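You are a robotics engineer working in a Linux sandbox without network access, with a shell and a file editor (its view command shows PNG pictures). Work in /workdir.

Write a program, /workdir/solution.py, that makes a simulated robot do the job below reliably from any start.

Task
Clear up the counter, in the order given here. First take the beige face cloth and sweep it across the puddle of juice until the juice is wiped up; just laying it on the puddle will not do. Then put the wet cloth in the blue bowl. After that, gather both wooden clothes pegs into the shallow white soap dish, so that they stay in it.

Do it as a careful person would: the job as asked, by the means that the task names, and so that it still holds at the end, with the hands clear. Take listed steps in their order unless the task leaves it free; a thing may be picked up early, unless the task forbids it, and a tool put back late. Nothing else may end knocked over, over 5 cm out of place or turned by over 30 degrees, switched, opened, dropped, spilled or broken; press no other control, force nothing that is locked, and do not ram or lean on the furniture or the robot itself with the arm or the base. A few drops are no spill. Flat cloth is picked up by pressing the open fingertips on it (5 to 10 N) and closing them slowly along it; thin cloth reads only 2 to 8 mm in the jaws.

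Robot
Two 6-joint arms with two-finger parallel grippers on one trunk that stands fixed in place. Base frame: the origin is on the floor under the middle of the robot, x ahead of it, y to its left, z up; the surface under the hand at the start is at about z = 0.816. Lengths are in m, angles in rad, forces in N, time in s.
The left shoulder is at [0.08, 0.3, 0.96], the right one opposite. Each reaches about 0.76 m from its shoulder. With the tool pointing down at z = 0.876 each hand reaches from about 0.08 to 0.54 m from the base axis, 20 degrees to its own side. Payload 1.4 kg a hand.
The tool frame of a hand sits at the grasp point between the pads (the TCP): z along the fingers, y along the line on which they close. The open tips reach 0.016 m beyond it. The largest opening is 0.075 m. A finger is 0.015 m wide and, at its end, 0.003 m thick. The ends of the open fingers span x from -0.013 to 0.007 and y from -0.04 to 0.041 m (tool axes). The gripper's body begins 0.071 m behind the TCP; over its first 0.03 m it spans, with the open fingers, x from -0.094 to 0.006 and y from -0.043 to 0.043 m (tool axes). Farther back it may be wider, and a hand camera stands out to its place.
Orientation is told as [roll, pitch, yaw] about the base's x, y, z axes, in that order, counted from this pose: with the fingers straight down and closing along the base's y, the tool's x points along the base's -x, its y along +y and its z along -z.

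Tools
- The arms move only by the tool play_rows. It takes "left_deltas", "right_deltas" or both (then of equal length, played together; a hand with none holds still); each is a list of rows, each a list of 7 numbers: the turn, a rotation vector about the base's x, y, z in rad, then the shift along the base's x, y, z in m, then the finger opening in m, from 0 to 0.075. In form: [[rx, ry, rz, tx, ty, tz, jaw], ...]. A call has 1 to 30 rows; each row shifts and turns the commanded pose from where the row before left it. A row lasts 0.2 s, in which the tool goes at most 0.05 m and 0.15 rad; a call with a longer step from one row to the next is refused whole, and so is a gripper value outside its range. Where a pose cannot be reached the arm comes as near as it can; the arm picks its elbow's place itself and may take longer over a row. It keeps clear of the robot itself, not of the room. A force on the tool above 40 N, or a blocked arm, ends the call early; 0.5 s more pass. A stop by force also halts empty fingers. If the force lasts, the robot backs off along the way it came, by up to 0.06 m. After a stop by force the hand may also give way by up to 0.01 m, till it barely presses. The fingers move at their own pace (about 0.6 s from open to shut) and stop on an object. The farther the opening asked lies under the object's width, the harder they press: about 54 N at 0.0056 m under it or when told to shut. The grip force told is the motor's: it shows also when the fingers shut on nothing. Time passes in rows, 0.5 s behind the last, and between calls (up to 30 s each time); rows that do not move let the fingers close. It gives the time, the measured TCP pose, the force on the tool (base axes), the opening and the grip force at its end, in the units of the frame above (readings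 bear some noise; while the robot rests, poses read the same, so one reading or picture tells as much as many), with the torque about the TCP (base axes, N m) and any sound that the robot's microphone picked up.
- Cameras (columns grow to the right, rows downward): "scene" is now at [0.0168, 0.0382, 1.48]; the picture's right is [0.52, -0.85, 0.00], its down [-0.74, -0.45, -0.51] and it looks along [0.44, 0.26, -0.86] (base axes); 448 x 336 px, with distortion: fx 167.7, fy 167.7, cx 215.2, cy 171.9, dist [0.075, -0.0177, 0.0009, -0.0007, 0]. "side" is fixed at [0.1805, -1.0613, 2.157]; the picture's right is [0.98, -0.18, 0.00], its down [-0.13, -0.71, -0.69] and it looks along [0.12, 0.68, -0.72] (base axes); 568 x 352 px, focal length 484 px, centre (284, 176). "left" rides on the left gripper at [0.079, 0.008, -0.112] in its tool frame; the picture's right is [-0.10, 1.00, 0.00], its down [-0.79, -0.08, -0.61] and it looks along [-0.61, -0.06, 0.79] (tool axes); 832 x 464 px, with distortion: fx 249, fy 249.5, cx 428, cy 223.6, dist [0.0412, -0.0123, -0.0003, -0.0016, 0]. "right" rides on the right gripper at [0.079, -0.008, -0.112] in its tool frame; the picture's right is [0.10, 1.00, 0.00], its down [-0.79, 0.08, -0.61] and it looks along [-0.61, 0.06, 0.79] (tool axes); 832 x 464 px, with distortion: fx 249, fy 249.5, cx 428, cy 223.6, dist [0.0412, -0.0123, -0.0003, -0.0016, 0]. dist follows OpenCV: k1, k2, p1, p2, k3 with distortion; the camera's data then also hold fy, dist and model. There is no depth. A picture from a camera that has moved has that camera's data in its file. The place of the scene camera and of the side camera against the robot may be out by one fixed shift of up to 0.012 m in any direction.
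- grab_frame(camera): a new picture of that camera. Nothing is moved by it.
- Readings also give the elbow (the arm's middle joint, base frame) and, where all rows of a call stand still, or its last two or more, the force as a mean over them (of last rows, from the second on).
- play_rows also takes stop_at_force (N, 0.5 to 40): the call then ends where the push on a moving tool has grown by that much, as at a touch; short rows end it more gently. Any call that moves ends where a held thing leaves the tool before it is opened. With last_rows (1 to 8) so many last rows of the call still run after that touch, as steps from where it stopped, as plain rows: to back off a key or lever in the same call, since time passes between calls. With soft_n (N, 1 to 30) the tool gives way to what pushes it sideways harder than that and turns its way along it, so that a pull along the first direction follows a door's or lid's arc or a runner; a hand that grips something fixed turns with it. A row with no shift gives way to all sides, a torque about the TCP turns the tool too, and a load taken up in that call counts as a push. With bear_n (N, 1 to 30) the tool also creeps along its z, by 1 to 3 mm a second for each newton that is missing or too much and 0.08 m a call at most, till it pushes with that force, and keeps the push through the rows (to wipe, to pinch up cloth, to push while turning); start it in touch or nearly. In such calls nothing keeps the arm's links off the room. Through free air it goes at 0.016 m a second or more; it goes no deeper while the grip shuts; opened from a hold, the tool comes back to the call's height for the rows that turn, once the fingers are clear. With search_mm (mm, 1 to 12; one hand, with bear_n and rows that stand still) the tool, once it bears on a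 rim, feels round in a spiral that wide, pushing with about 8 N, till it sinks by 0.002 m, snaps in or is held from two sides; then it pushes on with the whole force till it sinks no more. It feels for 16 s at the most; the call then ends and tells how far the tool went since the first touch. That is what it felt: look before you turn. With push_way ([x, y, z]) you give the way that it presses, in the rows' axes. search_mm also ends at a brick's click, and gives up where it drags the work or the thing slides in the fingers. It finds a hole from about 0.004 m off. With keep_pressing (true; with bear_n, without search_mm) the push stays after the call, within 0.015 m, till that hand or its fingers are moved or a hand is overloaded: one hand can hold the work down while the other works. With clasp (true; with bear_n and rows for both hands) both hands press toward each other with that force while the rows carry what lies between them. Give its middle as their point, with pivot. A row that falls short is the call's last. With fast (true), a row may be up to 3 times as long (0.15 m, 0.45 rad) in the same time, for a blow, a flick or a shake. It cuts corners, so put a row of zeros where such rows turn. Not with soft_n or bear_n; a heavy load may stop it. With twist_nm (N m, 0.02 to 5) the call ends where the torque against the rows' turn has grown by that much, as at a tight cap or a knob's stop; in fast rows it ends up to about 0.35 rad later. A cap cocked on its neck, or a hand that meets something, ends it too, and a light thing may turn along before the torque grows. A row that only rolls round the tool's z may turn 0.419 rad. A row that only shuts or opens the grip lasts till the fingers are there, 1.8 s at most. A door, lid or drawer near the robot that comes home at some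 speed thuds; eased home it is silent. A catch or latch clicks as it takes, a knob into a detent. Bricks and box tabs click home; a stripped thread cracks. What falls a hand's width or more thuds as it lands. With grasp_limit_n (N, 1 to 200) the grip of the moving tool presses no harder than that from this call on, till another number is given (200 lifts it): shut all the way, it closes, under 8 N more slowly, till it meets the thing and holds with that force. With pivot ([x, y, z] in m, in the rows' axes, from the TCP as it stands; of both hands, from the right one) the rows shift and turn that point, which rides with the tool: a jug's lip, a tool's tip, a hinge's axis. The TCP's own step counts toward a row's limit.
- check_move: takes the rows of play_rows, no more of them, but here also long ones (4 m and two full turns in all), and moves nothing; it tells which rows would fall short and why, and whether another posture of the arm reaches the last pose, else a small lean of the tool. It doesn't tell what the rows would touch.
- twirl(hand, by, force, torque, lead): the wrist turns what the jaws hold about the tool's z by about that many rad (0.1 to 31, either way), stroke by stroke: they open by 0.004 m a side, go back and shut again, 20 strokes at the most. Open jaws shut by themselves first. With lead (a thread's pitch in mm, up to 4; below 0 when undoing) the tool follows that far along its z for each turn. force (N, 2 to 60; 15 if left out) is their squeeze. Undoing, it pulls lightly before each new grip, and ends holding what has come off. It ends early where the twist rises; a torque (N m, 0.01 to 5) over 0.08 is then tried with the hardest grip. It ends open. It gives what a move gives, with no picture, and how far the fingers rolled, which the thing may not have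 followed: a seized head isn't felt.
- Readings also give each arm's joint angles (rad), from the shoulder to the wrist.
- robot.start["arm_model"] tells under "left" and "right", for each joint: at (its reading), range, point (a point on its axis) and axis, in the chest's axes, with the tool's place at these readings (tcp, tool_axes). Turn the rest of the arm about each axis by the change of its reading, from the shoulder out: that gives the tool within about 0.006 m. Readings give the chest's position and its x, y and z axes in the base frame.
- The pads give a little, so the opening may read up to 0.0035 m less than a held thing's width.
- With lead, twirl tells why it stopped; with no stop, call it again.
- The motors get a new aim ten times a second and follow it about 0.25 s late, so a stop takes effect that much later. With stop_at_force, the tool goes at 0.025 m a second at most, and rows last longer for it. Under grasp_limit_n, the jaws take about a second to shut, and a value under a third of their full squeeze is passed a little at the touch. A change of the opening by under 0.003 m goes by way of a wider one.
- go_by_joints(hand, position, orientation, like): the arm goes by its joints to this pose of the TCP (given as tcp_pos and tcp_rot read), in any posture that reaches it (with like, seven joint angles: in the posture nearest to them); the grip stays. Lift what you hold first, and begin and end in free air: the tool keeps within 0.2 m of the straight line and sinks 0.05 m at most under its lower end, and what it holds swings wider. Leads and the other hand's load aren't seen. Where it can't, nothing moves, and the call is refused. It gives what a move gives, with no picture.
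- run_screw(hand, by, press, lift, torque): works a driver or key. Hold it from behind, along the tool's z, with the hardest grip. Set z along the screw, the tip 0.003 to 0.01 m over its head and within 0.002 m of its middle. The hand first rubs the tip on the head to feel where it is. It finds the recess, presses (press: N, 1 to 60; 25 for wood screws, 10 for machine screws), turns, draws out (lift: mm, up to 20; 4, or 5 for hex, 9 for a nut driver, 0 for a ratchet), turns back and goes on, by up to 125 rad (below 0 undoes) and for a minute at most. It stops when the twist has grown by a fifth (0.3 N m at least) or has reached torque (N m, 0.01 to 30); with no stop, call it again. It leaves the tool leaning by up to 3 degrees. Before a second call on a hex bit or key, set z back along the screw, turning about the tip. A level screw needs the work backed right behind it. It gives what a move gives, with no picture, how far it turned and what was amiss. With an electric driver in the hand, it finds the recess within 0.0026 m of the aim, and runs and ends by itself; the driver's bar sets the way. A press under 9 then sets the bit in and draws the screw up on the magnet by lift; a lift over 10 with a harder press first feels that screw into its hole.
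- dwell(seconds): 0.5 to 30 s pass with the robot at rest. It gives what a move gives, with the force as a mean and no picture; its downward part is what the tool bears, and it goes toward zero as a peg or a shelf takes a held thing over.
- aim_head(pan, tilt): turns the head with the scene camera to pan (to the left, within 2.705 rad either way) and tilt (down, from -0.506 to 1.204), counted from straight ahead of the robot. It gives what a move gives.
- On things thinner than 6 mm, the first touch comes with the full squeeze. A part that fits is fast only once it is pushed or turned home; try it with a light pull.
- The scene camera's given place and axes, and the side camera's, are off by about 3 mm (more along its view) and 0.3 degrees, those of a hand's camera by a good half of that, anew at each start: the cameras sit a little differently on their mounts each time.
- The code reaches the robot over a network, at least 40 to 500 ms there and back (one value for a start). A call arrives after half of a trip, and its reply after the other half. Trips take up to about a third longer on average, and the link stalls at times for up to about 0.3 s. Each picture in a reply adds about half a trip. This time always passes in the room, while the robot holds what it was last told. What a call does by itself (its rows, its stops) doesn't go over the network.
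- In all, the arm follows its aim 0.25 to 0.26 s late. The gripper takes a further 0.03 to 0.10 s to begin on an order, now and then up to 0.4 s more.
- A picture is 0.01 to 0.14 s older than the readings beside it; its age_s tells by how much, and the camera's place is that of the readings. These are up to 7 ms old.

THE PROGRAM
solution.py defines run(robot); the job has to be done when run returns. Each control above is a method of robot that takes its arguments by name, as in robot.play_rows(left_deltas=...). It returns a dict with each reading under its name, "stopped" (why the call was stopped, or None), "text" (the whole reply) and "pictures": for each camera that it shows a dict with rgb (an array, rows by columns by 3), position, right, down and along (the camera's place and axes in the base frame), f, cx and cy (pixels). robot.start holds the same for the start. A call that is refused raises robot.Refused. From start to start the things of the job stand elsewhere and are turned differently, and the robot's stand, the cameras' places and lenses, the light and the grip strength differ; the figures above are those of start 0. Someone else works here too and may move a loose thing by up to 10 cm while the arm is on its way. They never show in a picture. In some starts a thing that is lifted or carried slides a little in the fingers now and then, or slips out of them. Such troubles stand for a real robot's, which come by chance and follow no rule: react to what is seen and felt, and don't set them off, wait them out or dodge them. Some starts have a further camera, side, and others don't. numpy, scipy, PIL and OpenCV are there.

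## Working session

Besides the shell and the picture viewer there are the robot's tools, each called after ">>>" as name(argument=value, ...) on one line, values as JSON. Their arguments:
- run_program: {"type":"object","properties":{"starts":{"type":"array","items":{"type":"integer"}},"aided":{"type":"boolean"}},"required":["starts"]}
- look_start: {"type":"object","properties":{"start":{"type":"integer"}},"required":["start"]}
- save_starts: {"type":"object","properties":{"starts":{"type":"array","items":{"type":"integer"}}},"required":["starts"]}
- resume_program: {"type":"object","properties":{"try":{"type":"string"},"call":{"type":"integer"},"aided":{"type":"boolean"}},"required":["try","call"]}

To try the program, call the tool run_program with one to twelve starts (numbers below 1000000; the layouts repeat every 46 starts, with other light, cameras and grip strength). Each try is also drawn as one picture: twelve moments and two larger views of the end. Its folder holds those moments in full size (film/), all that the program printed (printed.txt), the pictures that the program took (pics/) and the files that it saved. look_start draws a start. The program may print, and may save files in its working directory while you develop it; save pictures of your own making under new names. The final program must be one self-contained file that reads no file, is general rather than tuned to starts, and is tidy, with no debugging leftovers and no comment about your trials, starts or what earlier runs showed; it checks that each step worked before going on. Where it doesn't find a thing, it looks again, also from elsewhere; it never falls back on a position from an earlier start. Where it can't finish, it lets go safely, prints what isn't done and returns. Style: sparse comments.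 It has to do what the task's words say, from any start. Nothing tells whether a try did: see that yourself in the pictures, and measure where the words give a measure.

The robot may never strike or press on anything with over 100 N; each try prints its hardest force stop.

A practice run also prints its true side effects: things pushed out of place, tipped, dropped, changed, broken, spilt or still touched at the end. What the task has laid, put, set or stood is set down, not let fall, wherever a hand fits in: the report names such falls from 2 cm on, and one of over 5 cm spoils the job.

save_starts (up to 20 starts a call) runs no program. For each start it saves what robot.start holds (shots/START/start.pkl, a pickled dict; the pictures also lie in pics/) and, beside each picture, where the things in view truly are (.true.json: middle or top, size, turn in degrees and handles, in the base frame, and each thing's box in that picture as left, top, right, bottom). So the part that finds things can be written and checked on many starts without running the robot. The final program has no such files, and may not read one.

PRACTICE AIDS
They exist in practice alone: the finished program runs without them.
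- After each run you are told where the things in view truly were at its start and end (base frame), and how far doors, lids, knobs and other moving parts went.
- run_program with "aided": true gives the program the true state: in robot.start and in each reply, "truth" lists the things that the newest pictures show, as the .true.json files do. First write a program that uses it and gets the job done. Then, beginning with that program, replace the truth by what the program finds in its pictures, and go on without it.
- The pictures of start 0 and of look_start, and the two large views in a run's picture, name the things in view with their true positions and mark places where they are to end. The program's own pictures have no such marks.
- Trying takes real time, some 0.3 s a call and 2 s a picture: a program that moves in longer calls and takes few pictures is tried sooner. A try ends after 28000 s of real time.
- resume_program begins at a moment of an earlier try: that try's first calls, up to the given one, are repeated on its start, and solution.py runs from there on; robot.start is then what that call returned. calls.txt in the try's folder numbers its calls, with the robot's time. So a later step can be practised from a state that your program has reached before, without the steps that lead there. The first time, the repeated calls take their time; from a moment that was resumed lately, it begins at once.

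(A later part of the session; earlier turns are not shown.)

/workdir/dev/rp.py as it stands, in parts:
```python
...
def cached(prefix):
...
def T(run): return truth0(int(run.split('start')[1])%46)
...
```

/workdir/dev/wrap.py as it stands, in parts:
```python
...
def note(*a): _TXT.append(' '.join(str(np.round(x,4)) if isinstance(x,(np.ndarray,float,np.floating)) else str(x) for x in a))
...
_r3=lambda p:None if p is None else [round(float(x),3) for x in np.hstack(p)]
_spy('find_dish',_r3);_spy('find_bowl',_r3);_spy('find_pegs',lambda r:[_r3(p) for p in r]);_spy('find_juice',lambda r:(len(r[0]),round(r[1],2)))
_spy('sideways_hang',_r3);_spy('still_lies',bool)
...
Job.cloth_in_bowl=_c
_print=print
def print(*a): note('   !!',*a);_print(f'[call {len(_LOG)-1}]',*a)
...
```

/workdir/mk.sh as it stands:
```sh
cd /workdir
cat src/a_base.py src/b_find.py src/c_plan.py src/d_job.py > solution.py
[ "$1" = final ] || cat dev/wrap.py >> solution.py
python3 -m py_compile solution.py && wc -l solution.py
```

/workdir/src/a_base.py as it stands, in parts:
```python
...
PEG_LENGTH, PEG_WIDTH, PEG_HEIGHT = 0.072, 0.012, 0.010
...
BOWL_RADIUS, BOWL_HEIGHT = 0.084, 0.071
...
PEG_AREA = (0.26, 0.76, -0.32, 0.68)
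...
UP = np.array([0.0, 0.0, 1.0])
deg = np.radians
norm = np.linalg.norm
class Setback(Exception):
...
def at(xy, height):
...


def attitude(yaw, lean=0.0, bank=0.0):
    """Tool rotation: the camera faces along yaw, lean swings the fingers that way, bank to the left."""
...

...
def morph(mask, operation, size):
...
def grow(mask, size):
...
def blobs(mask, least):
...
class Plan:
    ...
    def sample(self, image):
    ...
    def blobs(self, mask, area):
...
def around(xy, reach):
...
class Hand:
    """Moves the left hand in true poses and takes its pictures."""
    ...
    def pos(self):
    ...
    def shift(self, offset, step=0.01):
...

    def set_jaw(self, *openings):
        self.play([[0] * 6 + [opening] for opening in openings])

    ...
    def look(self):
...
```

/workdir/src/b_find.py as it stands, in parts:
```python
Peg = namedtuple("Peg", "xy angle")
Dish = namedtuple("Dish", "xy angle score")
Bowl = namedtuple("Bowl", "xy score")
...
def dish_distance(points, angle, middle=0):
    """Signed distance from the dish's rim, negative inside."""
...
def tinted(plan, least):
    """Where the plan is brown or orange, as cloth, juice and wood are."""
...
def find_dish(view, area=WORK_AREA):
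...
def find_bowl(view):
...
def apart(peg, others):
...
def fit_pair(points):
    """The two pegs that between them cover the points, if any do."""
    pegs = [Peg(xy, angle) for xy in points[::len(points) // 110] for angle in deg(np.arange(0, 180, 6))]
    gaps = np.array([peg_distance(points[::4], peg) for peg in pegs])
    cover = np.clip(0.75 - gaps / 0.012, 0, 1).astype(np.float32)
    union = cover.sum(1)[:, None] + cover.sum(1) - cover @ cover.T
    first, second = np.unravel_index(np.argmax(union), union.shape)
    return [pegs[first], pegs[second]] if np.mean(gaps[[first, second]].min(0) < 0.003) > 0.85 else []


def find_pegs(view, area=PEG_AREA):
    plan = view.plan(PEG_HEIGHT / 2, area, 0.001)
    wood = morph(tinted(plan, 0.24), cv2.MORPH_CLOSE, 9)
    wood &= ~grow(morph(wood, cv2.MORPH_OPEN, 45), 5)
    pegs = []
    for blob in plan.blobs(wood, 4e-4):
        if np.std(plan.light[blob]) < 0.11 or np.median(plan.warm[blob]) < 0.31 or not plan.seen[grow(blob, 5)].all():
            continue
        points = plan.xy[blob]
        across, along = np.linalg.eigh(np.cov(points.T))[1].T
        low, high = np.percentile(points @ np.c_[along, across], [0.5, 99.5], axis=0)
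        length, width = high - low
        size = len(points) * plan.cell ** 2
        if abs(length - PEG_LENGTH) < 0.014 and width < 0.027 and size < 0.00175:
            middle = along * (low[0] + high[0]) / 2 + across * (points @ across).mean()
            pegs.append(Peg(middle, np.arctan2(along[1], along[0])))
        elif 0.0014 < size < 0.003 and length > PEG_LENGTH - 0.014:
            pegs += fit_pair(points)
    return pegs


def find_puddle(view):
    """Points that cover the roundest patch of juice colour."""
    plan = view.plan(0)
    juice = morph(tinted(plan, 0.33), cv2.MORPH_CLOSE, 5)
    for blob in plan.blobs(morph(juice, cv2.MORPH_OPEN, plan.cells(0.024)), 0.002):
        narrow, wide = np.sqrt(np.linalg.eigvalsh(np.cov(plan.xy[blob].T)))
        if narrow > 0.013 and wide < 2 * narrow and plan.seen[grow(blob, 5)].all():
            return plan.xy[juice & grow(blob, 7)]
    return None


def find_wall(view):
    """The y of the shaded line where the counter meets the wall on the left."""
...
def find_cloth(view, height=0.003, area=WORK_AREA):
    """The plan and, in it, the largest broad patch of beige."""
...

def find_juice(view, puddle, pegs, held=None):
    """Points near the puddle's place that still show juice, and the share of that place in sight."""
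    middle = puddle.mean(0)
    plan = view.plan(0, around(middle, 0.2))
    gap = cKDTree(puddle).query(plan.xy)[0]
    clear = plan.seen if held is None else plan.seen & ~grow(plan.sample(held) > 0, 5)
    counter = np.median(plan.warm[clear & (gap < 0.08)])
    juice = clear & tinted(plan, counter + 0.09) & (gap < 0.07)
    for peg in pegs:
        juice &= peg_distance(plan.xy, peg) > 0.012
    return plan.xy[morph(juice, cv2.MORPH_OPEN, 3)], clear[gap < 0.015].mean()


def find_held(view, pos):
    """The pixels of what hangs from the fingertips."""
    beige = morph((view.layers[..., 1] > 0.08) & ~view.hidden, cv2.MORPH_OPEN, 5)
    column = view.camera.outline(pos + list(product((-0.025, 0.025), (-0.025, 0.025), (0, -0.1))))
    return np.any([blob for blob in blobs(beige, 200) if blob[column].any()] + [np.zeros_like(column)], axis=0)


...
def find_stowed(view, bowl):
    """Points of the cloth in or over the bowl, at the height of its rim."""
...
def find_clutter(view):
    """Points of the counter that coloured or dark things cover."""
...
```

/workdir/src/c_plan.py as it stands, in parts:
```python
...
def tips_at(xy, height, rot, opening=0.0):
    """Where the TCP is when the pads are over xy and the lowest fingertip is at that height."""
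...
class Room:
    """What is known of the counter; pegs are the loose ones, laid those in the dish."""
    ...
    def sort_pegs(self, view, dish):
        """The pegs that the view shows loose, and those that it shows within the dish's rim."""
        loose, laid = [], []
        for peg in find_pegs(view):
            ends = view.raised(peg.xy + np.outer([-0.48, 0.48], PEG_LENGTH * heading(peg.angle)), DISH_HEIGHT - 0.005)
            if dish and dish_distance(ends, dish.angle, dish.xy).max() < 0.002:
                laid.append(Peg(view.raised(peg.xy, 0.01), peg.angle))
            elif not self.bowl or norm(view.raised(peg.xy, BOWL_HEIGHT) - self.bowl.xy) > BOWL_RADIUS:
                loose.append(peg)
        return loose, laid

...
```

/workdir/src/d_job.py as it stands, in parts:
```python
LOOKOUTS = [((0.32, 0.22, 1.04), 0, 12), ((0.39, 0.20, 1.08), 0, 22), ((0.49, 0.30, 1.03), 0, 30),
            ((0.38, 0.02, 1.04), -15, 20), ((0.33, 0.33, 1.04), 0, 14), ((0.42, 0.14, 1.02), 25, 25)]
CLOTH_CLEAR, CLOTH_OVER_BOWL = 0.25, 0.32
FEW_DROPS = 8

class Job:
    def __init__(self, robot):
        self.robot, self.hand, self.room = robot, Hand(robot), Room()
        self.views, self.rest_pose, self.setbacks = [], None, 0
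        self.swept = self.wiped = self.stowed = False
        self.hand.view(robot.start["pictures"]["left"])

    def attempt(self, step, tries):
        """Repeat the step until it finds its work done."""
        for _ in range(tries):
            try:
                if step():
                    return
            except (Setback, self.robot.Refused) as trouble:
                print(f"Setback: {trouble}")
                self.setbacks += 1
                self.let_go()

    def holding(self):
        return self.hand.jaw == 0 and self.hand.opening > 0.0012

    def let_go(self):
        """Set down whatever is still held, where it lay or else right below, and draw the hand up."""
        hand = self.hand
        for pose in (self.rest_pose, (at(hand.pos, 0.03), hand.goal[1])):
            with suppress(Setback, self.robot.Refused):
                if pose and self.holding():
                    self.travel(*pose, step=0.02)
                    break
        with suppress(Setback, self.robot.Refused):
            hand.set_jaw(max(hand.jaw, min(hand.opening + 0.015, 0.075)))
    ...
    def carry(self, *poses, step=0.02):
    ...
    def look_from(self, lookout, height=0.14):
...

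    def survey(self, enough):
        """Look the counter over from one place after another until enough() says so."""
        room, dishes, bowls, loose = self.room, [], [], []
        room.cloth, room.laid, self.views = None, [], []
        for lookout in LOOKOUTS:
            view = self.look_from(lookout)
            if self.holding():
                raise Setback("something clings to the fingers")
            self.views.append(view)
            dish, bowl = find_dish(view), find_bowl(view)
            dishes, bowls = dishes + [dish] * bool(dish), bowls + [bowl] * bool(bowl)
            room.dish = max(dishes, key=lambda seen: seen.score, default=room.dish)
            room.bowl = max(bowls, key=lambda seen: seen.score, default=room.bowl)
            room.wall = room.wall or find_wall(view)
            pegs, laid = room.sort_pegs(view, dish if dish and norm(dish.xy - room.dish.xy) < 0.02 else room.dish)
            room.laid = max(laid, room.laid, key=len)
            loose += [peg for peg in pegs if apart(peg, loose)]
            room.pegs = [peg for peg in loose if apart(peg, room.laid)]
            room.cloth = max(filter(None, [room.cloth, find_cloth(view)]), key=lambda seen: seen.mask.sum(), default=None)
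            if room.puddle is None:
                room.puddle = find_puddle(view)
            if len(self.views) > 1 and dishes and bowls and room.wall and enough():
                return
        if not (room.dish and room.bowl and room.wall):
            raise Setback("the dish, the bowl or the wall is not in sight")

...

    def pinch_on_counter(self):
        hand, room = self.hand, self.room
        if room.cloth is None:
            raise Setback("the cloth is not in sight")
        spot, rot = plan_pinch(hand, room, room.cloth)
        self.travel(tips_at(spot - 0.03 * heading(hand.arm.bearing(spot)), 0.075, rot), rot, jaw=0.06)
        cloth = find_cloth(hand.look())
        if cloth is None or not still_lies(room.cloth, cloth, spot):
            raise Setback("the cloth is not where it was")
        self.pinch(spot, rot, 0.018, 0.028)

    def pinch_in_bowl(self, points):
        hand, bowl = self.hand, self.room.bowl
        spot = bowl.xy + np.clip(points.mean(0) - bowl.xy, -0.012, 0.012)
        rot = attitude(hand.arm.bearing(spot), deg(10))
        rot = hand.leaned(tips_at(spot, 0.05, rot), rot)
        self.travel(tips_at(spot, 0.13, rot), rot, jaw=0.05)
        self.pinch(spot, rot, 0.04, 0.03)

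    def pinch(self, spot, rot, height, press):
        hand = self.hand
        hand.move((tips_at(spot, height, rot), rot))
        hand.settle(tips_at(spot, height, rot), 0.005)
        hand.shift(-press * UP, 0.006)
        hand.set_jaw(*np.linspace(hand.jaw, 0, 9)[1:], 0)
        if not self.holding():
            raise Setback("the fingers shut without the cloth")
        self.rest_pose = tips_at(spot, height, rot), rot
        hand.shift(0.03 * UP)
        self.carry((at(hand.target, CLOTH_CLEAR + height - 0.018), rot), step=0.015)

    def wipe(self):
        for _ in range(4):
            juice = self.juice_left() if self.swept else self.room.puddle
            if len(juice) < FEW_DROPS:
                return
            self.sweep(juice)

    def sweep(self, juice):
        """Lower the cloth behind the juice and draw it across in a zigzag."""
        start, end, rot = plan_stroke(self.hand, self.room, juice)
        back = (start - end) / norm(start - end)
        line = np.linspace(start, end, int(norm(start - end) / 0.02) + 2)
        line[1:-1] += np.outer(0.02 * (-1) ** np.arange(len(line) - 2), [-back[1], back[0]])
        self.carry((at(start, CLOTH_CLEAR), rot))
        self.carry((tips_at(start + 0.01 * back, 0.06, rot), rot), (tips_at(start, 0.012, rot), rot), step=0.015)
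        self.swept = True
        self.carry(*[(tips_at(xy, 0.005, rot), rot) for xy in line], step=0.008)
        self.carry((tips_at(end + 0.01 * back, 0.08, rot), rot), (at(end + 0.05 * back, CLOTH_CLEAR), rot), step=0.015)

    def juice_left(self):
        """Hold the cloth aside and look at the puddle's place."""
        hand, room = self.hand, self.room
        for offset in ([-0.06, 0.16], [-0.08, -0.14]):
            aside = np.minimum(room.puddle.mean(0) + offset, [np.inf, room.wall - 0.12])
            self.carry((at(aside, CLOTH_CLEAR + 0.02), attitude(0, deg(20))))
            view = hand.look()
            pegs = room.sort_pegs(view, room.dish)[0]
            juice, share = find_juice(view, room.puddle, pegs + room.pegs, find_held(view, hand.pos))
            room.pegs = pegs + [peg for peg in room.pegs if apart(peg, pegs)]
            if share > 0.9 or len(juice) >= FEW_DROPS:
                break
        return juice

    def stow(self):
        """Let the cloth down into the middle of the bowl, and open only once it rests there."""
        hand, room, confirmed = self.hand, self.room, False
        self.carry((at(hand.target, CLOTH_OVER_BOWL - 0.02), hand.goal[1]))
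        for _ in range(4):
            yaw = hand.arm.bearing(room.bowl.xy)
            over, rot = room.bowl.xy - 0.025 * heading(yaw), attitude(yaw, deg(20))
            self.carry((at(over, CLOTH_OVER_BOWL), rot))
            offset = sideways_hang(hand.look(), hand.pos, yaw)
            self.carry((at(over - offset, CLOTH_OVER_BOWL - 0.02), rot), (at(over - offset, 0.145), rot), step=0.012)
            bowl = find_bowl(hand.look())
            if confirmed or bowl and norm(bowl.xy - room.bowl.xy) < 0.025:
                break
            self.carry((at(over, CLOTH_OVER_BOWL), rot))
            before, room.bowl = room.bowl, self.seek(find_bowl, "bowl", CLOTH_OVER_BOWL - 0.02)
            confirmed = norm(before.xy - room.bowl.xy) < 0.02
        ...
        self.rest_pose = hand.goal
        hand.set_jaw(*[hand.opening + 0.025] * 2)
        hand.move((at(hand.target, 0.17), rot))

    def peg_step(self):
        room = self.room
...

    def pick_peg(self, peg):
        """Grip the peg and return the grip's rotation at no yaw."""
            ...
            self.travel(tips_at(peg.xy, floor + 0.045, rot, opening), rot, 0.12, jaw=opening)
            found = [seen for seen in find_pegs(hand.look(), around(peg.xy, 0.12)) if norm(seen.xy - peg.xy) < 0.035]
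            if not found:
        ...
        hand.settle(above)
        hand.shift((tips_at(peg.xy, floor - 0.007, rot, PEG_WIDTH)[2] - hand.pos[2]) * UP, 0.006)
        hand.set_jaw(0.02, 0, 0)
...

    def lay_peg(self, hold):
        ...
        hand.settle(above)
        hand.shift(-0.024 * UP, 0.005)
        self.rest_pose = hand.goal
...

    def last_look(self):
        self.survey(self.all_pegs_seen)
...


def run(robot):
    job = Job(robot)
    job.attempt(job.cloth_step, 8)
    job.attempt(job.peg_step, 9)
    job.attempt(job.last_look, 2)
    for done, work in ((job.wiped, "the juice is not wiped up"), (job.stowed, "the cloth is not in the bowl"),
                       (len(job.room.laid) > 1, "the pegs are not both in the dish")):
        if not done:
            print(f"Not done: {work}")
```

```bash
cd /workdir && python3 - <<'E'
def sub(path, old, new):
    s=open(path).read()
    assert s.count(old)==1,(path,old,s.count(old))
    open(path,'w').write(s.replace(old,new))
A='src/a_base.py';B='src/b_find.py';C='src/c_plan.py';D='src/d_job.py'
sub(A,'''    def set_jaw(self, *openings):''','''    def press(self, depth, give):
        """Go down by depth, and on until the tips bear: the force shows it, or the soft arm trails by give."""
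        self.shift(-depth * UP, 0.006)
        for _ in range(3):
            if self.pos[2] - self.target[2] < give and self.reading["left_wrist_force"][2] < 4.5:
                self.shift(-0.006 * UP)

    def set_jaw(self, *openings):''')
s=open(B).read()
i=s.index("def find_pegs(");j=s.index("def find_puddle(")
s=s[:i]+'''def find_pegs(view, dish, area=PEG_AREA):
    """Single pegs anywhere; a patch of wood is taken for two only in the dish or where it is forked."""
    plan = view.plan(PEG_HEIGHT / 2, area, 0.001)
    wood = morph(tinted(plan, 0.24), cv2.MORPH_CLOSE, 9)
    in_dish = dish_distance(plan.xy, dish.angle, dish.xy) < 0.01 if dish else np.zeros_like(wood)
    wood &= in_dish | ~grow(morph(wood, cv2.MORPH_OPEN, 33), 5)
    pegs = []
    for blob in plan.blobs(wood, 4e-4):
        if np.std(plan.light[blob]) < 0.11 or np.median(plan.warm[blob]) < 0.31 or not plan.seen[grow(blob, 5)].all():
            continue
        points = plan.xy[blob]
        across, along = np.linalg.eigh(np.cov(points.T))[1].T
        low, high = np.percentile(points @ np.c_[along, across], [0.5, 99.5], axis=0)
        length, width = high - low
        size = len(points) * plan.cell ** 2
        forked = size < 0.75 * cv2.contourArea(cv2.convexHull(points.astype(np.float32)))
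        if abs(length - PEG_LENGTH) < 0.014 and width < 0.027 and size < 0.00175:
            middle = along * (low[0] + high[0]) / 2 + across * (points @ across).mean()
            pegs.append(Peg(middle, np.arctan2(along[1], along[0])))
        elif 0.0014 < size < 0.0045 and length > PEG_LENGTH - 0.014 and (forked or in_dish[blob].mean() > 0.6):
            pegs += fit_pair(points)
    return pegs


'''+s[j:]
s=s.replace("np.mean(gaps[[first, second]].min(0) < 0.003) > 0.85","np.mean(gaps[[first, second]].min(0) < 0.006) > 0.85")
s=s.replace("if narrow > 0.013 and wide < 2 * narrow and plan.seen[grow(blob, 5)].all():","if 0.013 < narrow and wide < 2 * narrow and np.std(plan.light[blob]) < 0.16 and plan.seen[grow(blob, 5)].all():")
i=s.index("def find_juice(");j=s.index("def find_held(")
s=s[:i]+'''def find_juice(view, puddle, held=None):
    """Points near the puddle's place that still show juice, and the share of that place in sight."""
    plan = view.plan(0, around(puddle.mean(0), 0.2))
    gap = cKDTree(puddle).query(plan.xy)[0]
    clear = plan.seen if held is None else plan.seen & ~grow(plan.sample(held) > 0, 5)
    juice, nearby = np.zeros_like(clear), clear & (gap < 0.1)
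    if nearby.any():
        light, warm = np.median(plan.light[nearby]), np.percentile(plan.warm[nearby], 40)
        for blob in plan.blobs(morph(clear & tinted(plan, warm + 0.09), cv2.MORPH_OPEN, 3), 0):
            solid = np.percentile(plan.light[blob], 10) < light - 0.57 and np.std(plan.light[blob]) > 0.14
            if not solid and gap[blob].min() < 0.04:
                juice |= blob & (gap < 0.06)
    return plan.xy[juice], clear[gap < 0.025].mean()


'''+s[j:]
open(B,'w').write(s)
sub(C,"for peg in find_pegs(view):","for peg in find_pegs(view, dish):")

s=open(D).read()
i=s.index("class Job:");j=s.index("    def holding(self):")
s=s[:i]+'''class Job:
    def __init__(self, robot):
        self.robot, self.hand, self.room = robot, Hand(robot), Room()
        self.rest_pose, self.setbacks, self.strokes, self.stowings = None, 0, 0, 0
        self.surveyed, self.wiped, self.in_bowl = False, False, 0
        self.hand.view(robot.start["pictures"]["left"])

    def work(self, step, done, tries):
        """Look, and take the step anew until a look shows that it is done."""
        for left in range(tries, -1, -1):
            try:
                if not self.surveyed:
                    self.survey()
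                if done() or not left:
                    return
                self.surveyed = False
                step()
            except (Setback, self.robot.Refused) as trouble:
                print(f"Setback: {trouble}")
                self.setbacks += 1
                self.let_go()

'''+s[j:]
i=s.index("    def survey(self, enough):");j=s.index("    def pinch_on_counter(self):")
s=s[:i]+'''    def survey(self):
        """Look the counter over from one place after another until everything is accounted for."""
        room, views, dishes, bowls, loose = self.room, [], [], [], []
        room.cloth, room.laid = None, []
        for lookout in LOOKOUTS:
            view = self.look_from(lookout)
            if self.holding():
                raise Setback("something clings to the fingers")
            views.append(view)
            dish, bowl = find_dish(view), find_bowl(view)
            dishes, bowls = dishes + [dish] * bool(dish), bowls + [bowl] * bool(bowl)
            room.dish = max(dishes, key=lambda seen: seen.score, default=room.dish)
            room.bowl = max(bowls, key=lambda seen: seen.score, default=room.bowl)
            room.wall = room.wall or find_wall(view)
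            pegs, laid = room.sort_pegs(view, dish if dish and norm(dish.xy - room.dish.xy) < 0.02 else room.dish)
            room.laid = max(laid, room.laid, key=len)
            loose += [peg for peg in pegs if apart(peg, loose)]
            room.pegs = [peg for peg in loose if apart(peg, room.laid)]
            room.cloth = max(filter(None, [room.cloth, find_cloth(view)]), key=lambda seen: seen.mask.sum(), default=None)
            room.puddle = find_puddle(view) if room.puddle is None else room.puddle
            if len(views) > 1 and room.bowl and room.puddle is not None:
                cloth_clear = self.judge_cloth(views)
                if cloth_clear and dishes and bowls and room.wall and len(room.pegs + room.laid) > 1:
                    break
        for name in ("dish", "bowl", "wall", "puddle"):
            if getattr(room, name) is None:
                raise Setback(f"the {name} is not in sight")
        if not self.strokes:
            clutter = find_clutter(views[min(2, len(views) - 1)])
            room.clutter = clutter[cKDTree(room.puddle).query(clutter)[0] > 0.015]
        self.surveyed = True

    def judge_cloth(self, views):
        """Note how much of the cloth lies in the bowl and whether the juice is gone; tell if the views suffice."""
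        room = self.room
        points = np.concatenate([find_stowed(view, room.bowl) for view in views[:2]])
        self.in_bowl = np.mean(norm(points - room.bowl.xy, axis=1) < BOWL_RADIUS + 0.008) if len(points) > 600 else 0
        juice, share = max((find_juice(view, room.puddle) for view in views), key=lambda sight: sight[1])
        self.wiped = self.strokes > 0 and len(juice) < FEW_DROPS and share > 0.8
        return share > 0.95 if self.in_bowl > 0.35 else room.cloth and len(views) > 2

    def stowed(self):
        return self.in_bowl > (0.93 if self.stowings < 3 else 0.7)

    def cloth_done(self):
        return self.wiped and self.stowed()

    def pegs_done(self):
        return len(self.room.laid) > 1

    def use_cloth(self):
        if self.in_bowl > 0.35:
            self.pinch_in_bowl()
        else:
            self.pinch_on_counter()
        self.wipe()
        self.stow()

'''+s[j:]
s=s.replace('''    def pinch_in_bowl(self, points):
        hand, bowl = self.hand, self.room.bowl
        spot = bowl.xy + np.clip(points.mean(0) - bowl.xy, -0.012, 0.012)
''','''    def pinch_in_bowl(self):
        hand, spot = self.hand, self.room.bowl.xy
''')
s=s.replace("self.pinch(spot, rot, 0.018, 0.028)","self.pinch(spot, rot, 0.018)").replace("self.pinch(spot, rot, 0.04, 0.03)","self.pinch(spot, rot, 0.04)")
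s=s.replace("def pinch(self, spot, rot, height, press):","def pinch(self, spot, rot, height):").replace("hand.shift(-press * UP, 0.006)","hand.press(0.03, 0.021)")
s=s.replace("self.juice_left() if self.swept else","self.juice_left() if self.strokes else").replace("self.swept = True","self.strokes += 1")
i=s.index("    def juice_left(self):");j=s.index("    def stow(self):")
s=s[:i]+'''    def juice_left(self):
        """Hold the cloth aside and look at the puddle's place."""
        hand, room = self.hand, self.room
        aside = np.minimum(room.puddle.mean(0) + [-0.095, 0.17], [np.inf, room.wall - 0.115])
        for yaw in (0, 20):
            self.carry((at(aside, CLOTH_CLEAR), attitude(deg(yaw), deg(14))))
            view = hand.look()
            pegs = room.sort_pegs(view, room.dish)[0]
            room.pegs = pegs + [peg for peg in room.pegs if apart(peg, pegs)]
            juice, share = find_juice(view, room.puddle, find_held(view, hand.pos))
            if share > 0.85 or len(juice) >= FEW_DROPS:
                break
        return juice

'''+s[j:]
s=s.replace('''        hand.set_jaw(*[hand.opening + 0.025] * 2)
''','''        hand.set_jaw(*[hand.opening + 0.025] * 2)
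        self.stowings += 1
''')
i=s.index("    def peg_step(self):");j=s.index("    def pick_peg(self, peg):")
s=s[:i]+'''    def move_peg(self):
        pegs = self.room.pegs
        if not pegs:
            raise Setback("a peg is not in sight")
        self.lay_peg(self.pick_peg(pegs[self.setbacks % len(pegs)]))

'''+s[j:]
s=s.replace("found = [seen for seen in find_pegs(hand.look(), around(peg.xy, 0.12)) if norm(seen.xy - peg.xy) < 0.035]","found = find_pegs(hand.look(), room.dish, around(peg.xy, 0.12))\n            found = [seen for seen in found if norm(seen.xy - peg.xy) < 0.035]")
s=s.replace("hand.shift((tips_at(peg.xy, floor - 0.007, rot, PEG_WIDTH)[2] - hand.pos[2]) * UP, 0.006)","hand.press(hand.pos[2] - tips_at(peg.xy, floor - 0.007, rot, PEG_WIDTH)[2], 0.013)")
s=s.replace("hand.shift(-0.024 * UP, 0.005)","hand.press(0.024, 0.011)")
i=s.index("    def last_look(self):")
s=s[:i].rstrip()+'''


def run(robot):
    job = Job(robot)
    job.work(job.use_cloth, job.cloth_done, 7)
    if job.strokes and job.in_bowl > 0.5:
        job.work(job.move_peg, job.pegs_done, 8)
    for done, failing in ((job.wiped, "the juice is not wiped up"), (job.stowed(), "the cloth is not in the bowl"),
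                          (job.pegs_done(), "the pegs are not both in the dish")):
        if not done:
            print(f"Not done: {failing}")
'''
open(D,'w').write(s)
W='dev/wrap.py'
s=open(W).read()
i=s.index("_cib=");j=s.index("_print=print")
s=s[:i]+'''_sv=Job.survey
def _c(s):
    _sv(s);r=s.room;note('   = survey in_bowl',s.in_bowl,'wiped',s.wiped,'dish',_r3(r.dish),'bowl',_r3(r.bowl),'loose',[_r3(p) for p in r.pegs],'laid',[_r3(p) for p in r.laid])
Job.survey=_c
'''+s[j:]
s=s.replace("round(r[1],2)","round(float(r[1]),2)")
open(W,'w').write(s)
E
sh mk.sh; cd dev; cat > t15.py <<'E'
from rp import *
for pre in sys.argv[1:]:
  for r,vs in cached(pre).items():
    t=T(r);d=t['soap dish'][0];room=Room();room.dish=Dish(np.array(d['centre'][:2]),deg(d['yaw']),1);room.bowl=Bowl(np.array(t['small plastic bowl'][0]['centre'][:2]),1)
    L=open(f'/workdir/runs/{r}/notes.txt').read().split('\n')
    who={int(l.split()[0]):l for l in L if 'grab_frame' in l}
    pud=next(p for p in map(find_puddle,vs[1:]) if p is not None);out=[]
    for v in vs[1:]:
        w=who[v.call]
        if 'look_from' in w or pre=='012':
            a,b=room.sort_pegs(v,find_dish(v) or room.dish);j,s=find_juice(v,pud);out.append(f'{len(a)}+{len(b)}'+(f'(j{len(j)})' if s>.9 else ''))
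        elif 'juice' in w:
            j,s=find_juice(v,pud,find_held(v,v.pos));out.append(f'[J{len(j)} {s:.2f}]')
    print(r,*out)
E
python3 t15.py 012 014
```

```text
1094 solution.py
012_start47 1+0(j1638) 0+0 2+0(j1607) 0+0(j1605) 0+0
012_start49 2+0(j1596) 0+0 2+0(j1610) 1+0(j1564) 1+0(j1572)
012_start50 2+0(j1749) 0+0 1+0(j1694) 0+0(j1701) 0+0
012_start53 2+0(j1705) 1+0 2+0(j1702) 1+0(j1666) 1+0(j1696)
012_start58 1+0(j1588) 0+0 2+0(j1614) 1+0(j1607) 0+0
012_start61 0+0(j1637) 0+0 2+0(j1592) 1+0(j1557) 0+0
012_start62 2+0(j1736) 0+0 2+0(j1703) 1+0(j1687) 1+0(j1728)
012_start70 2+0(j1743) 0+0 1+0(j1692) 0+0(j1716) 0+0(j1725)
012_start78 2+0(j1711) 0+0 1+0 2+0(j1706) 0+0(j1697)
012_start84 1+0(j1629) 0+0 2+0(j1578) 0+0(j1525) 0+0
012_start85 2+0(j1596) 0+0 2+0(j1621) 0+0(j1600) 0+0(j1581)
012_start87 2+0(j1728) 0+0 1+0 1+0(j1665) 0+0(j1703)
014_start49 2+0 2+0(j1594) 0+0(j1550) [J51 0.96] [J0 0.98] 2+0 2+0(j0) 2+0 2+0(j0) 2+0 2+0(j0) 1+1 1+1(j0) 1+1 1+1(j0) 1+1 1+1(j0) 0+2 0+2(j0) 0+2 0+2(j0) 0+2 0+2(j0) 0+2 0+2(j0) 0+2 0+2(j0)
014_start52 2+0 1+0(j1646) 0+0(j1604) 2+0 1+0(j1644) 0+0(j1612) [J0 0.73] [J0 0.52] 2+0 1+0(j0) 2+0 1+0(j0) 1+1 1+1(j0) 1+1 1+1(j0) 1+1 1+1(j0) 0+2 0+2(j0) 0+2 0+2(j0)
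014_start53 1+0 2+0(j1703) 1+0(j1698) [J0 0.89] 1+0 2+0(j0) 1+0 2+0(j0) 0+1 1+1(j0) 0+2 0+2(j0) 0+2 0+2(j0)
014_start58 2+0(j1620) 1+0(j1580) 0+0 [J0 0.96] 2+0(j0) 1+0(j0) 2+0(j0) 1+0(j0) 1+1(j0) 1+1(j0) 0+2(j0) 0+2(j0) 0+2(j0) 0+2(j0)
014_start61 2+0 0+0(j1642) 0+0 [J0 1.00] 2+0 0+0(j0) 2+0 0+0(j0) 1+1 0+0(j0) 0+2 0+0(j0) 0+2 0+0(j0)
014_start70 2+0 2+0(j1739) 0+0(j1751) [J294 0.93] [J19 0.98] [J0 0.96] 2+0 2+0(j0) 2+0 2+0(j0) 1+1 1+1(j0) 0+1 0+2 0+2(j0) 0+2(j0) 0+2 0+2(j0) 0+2(j0)
```

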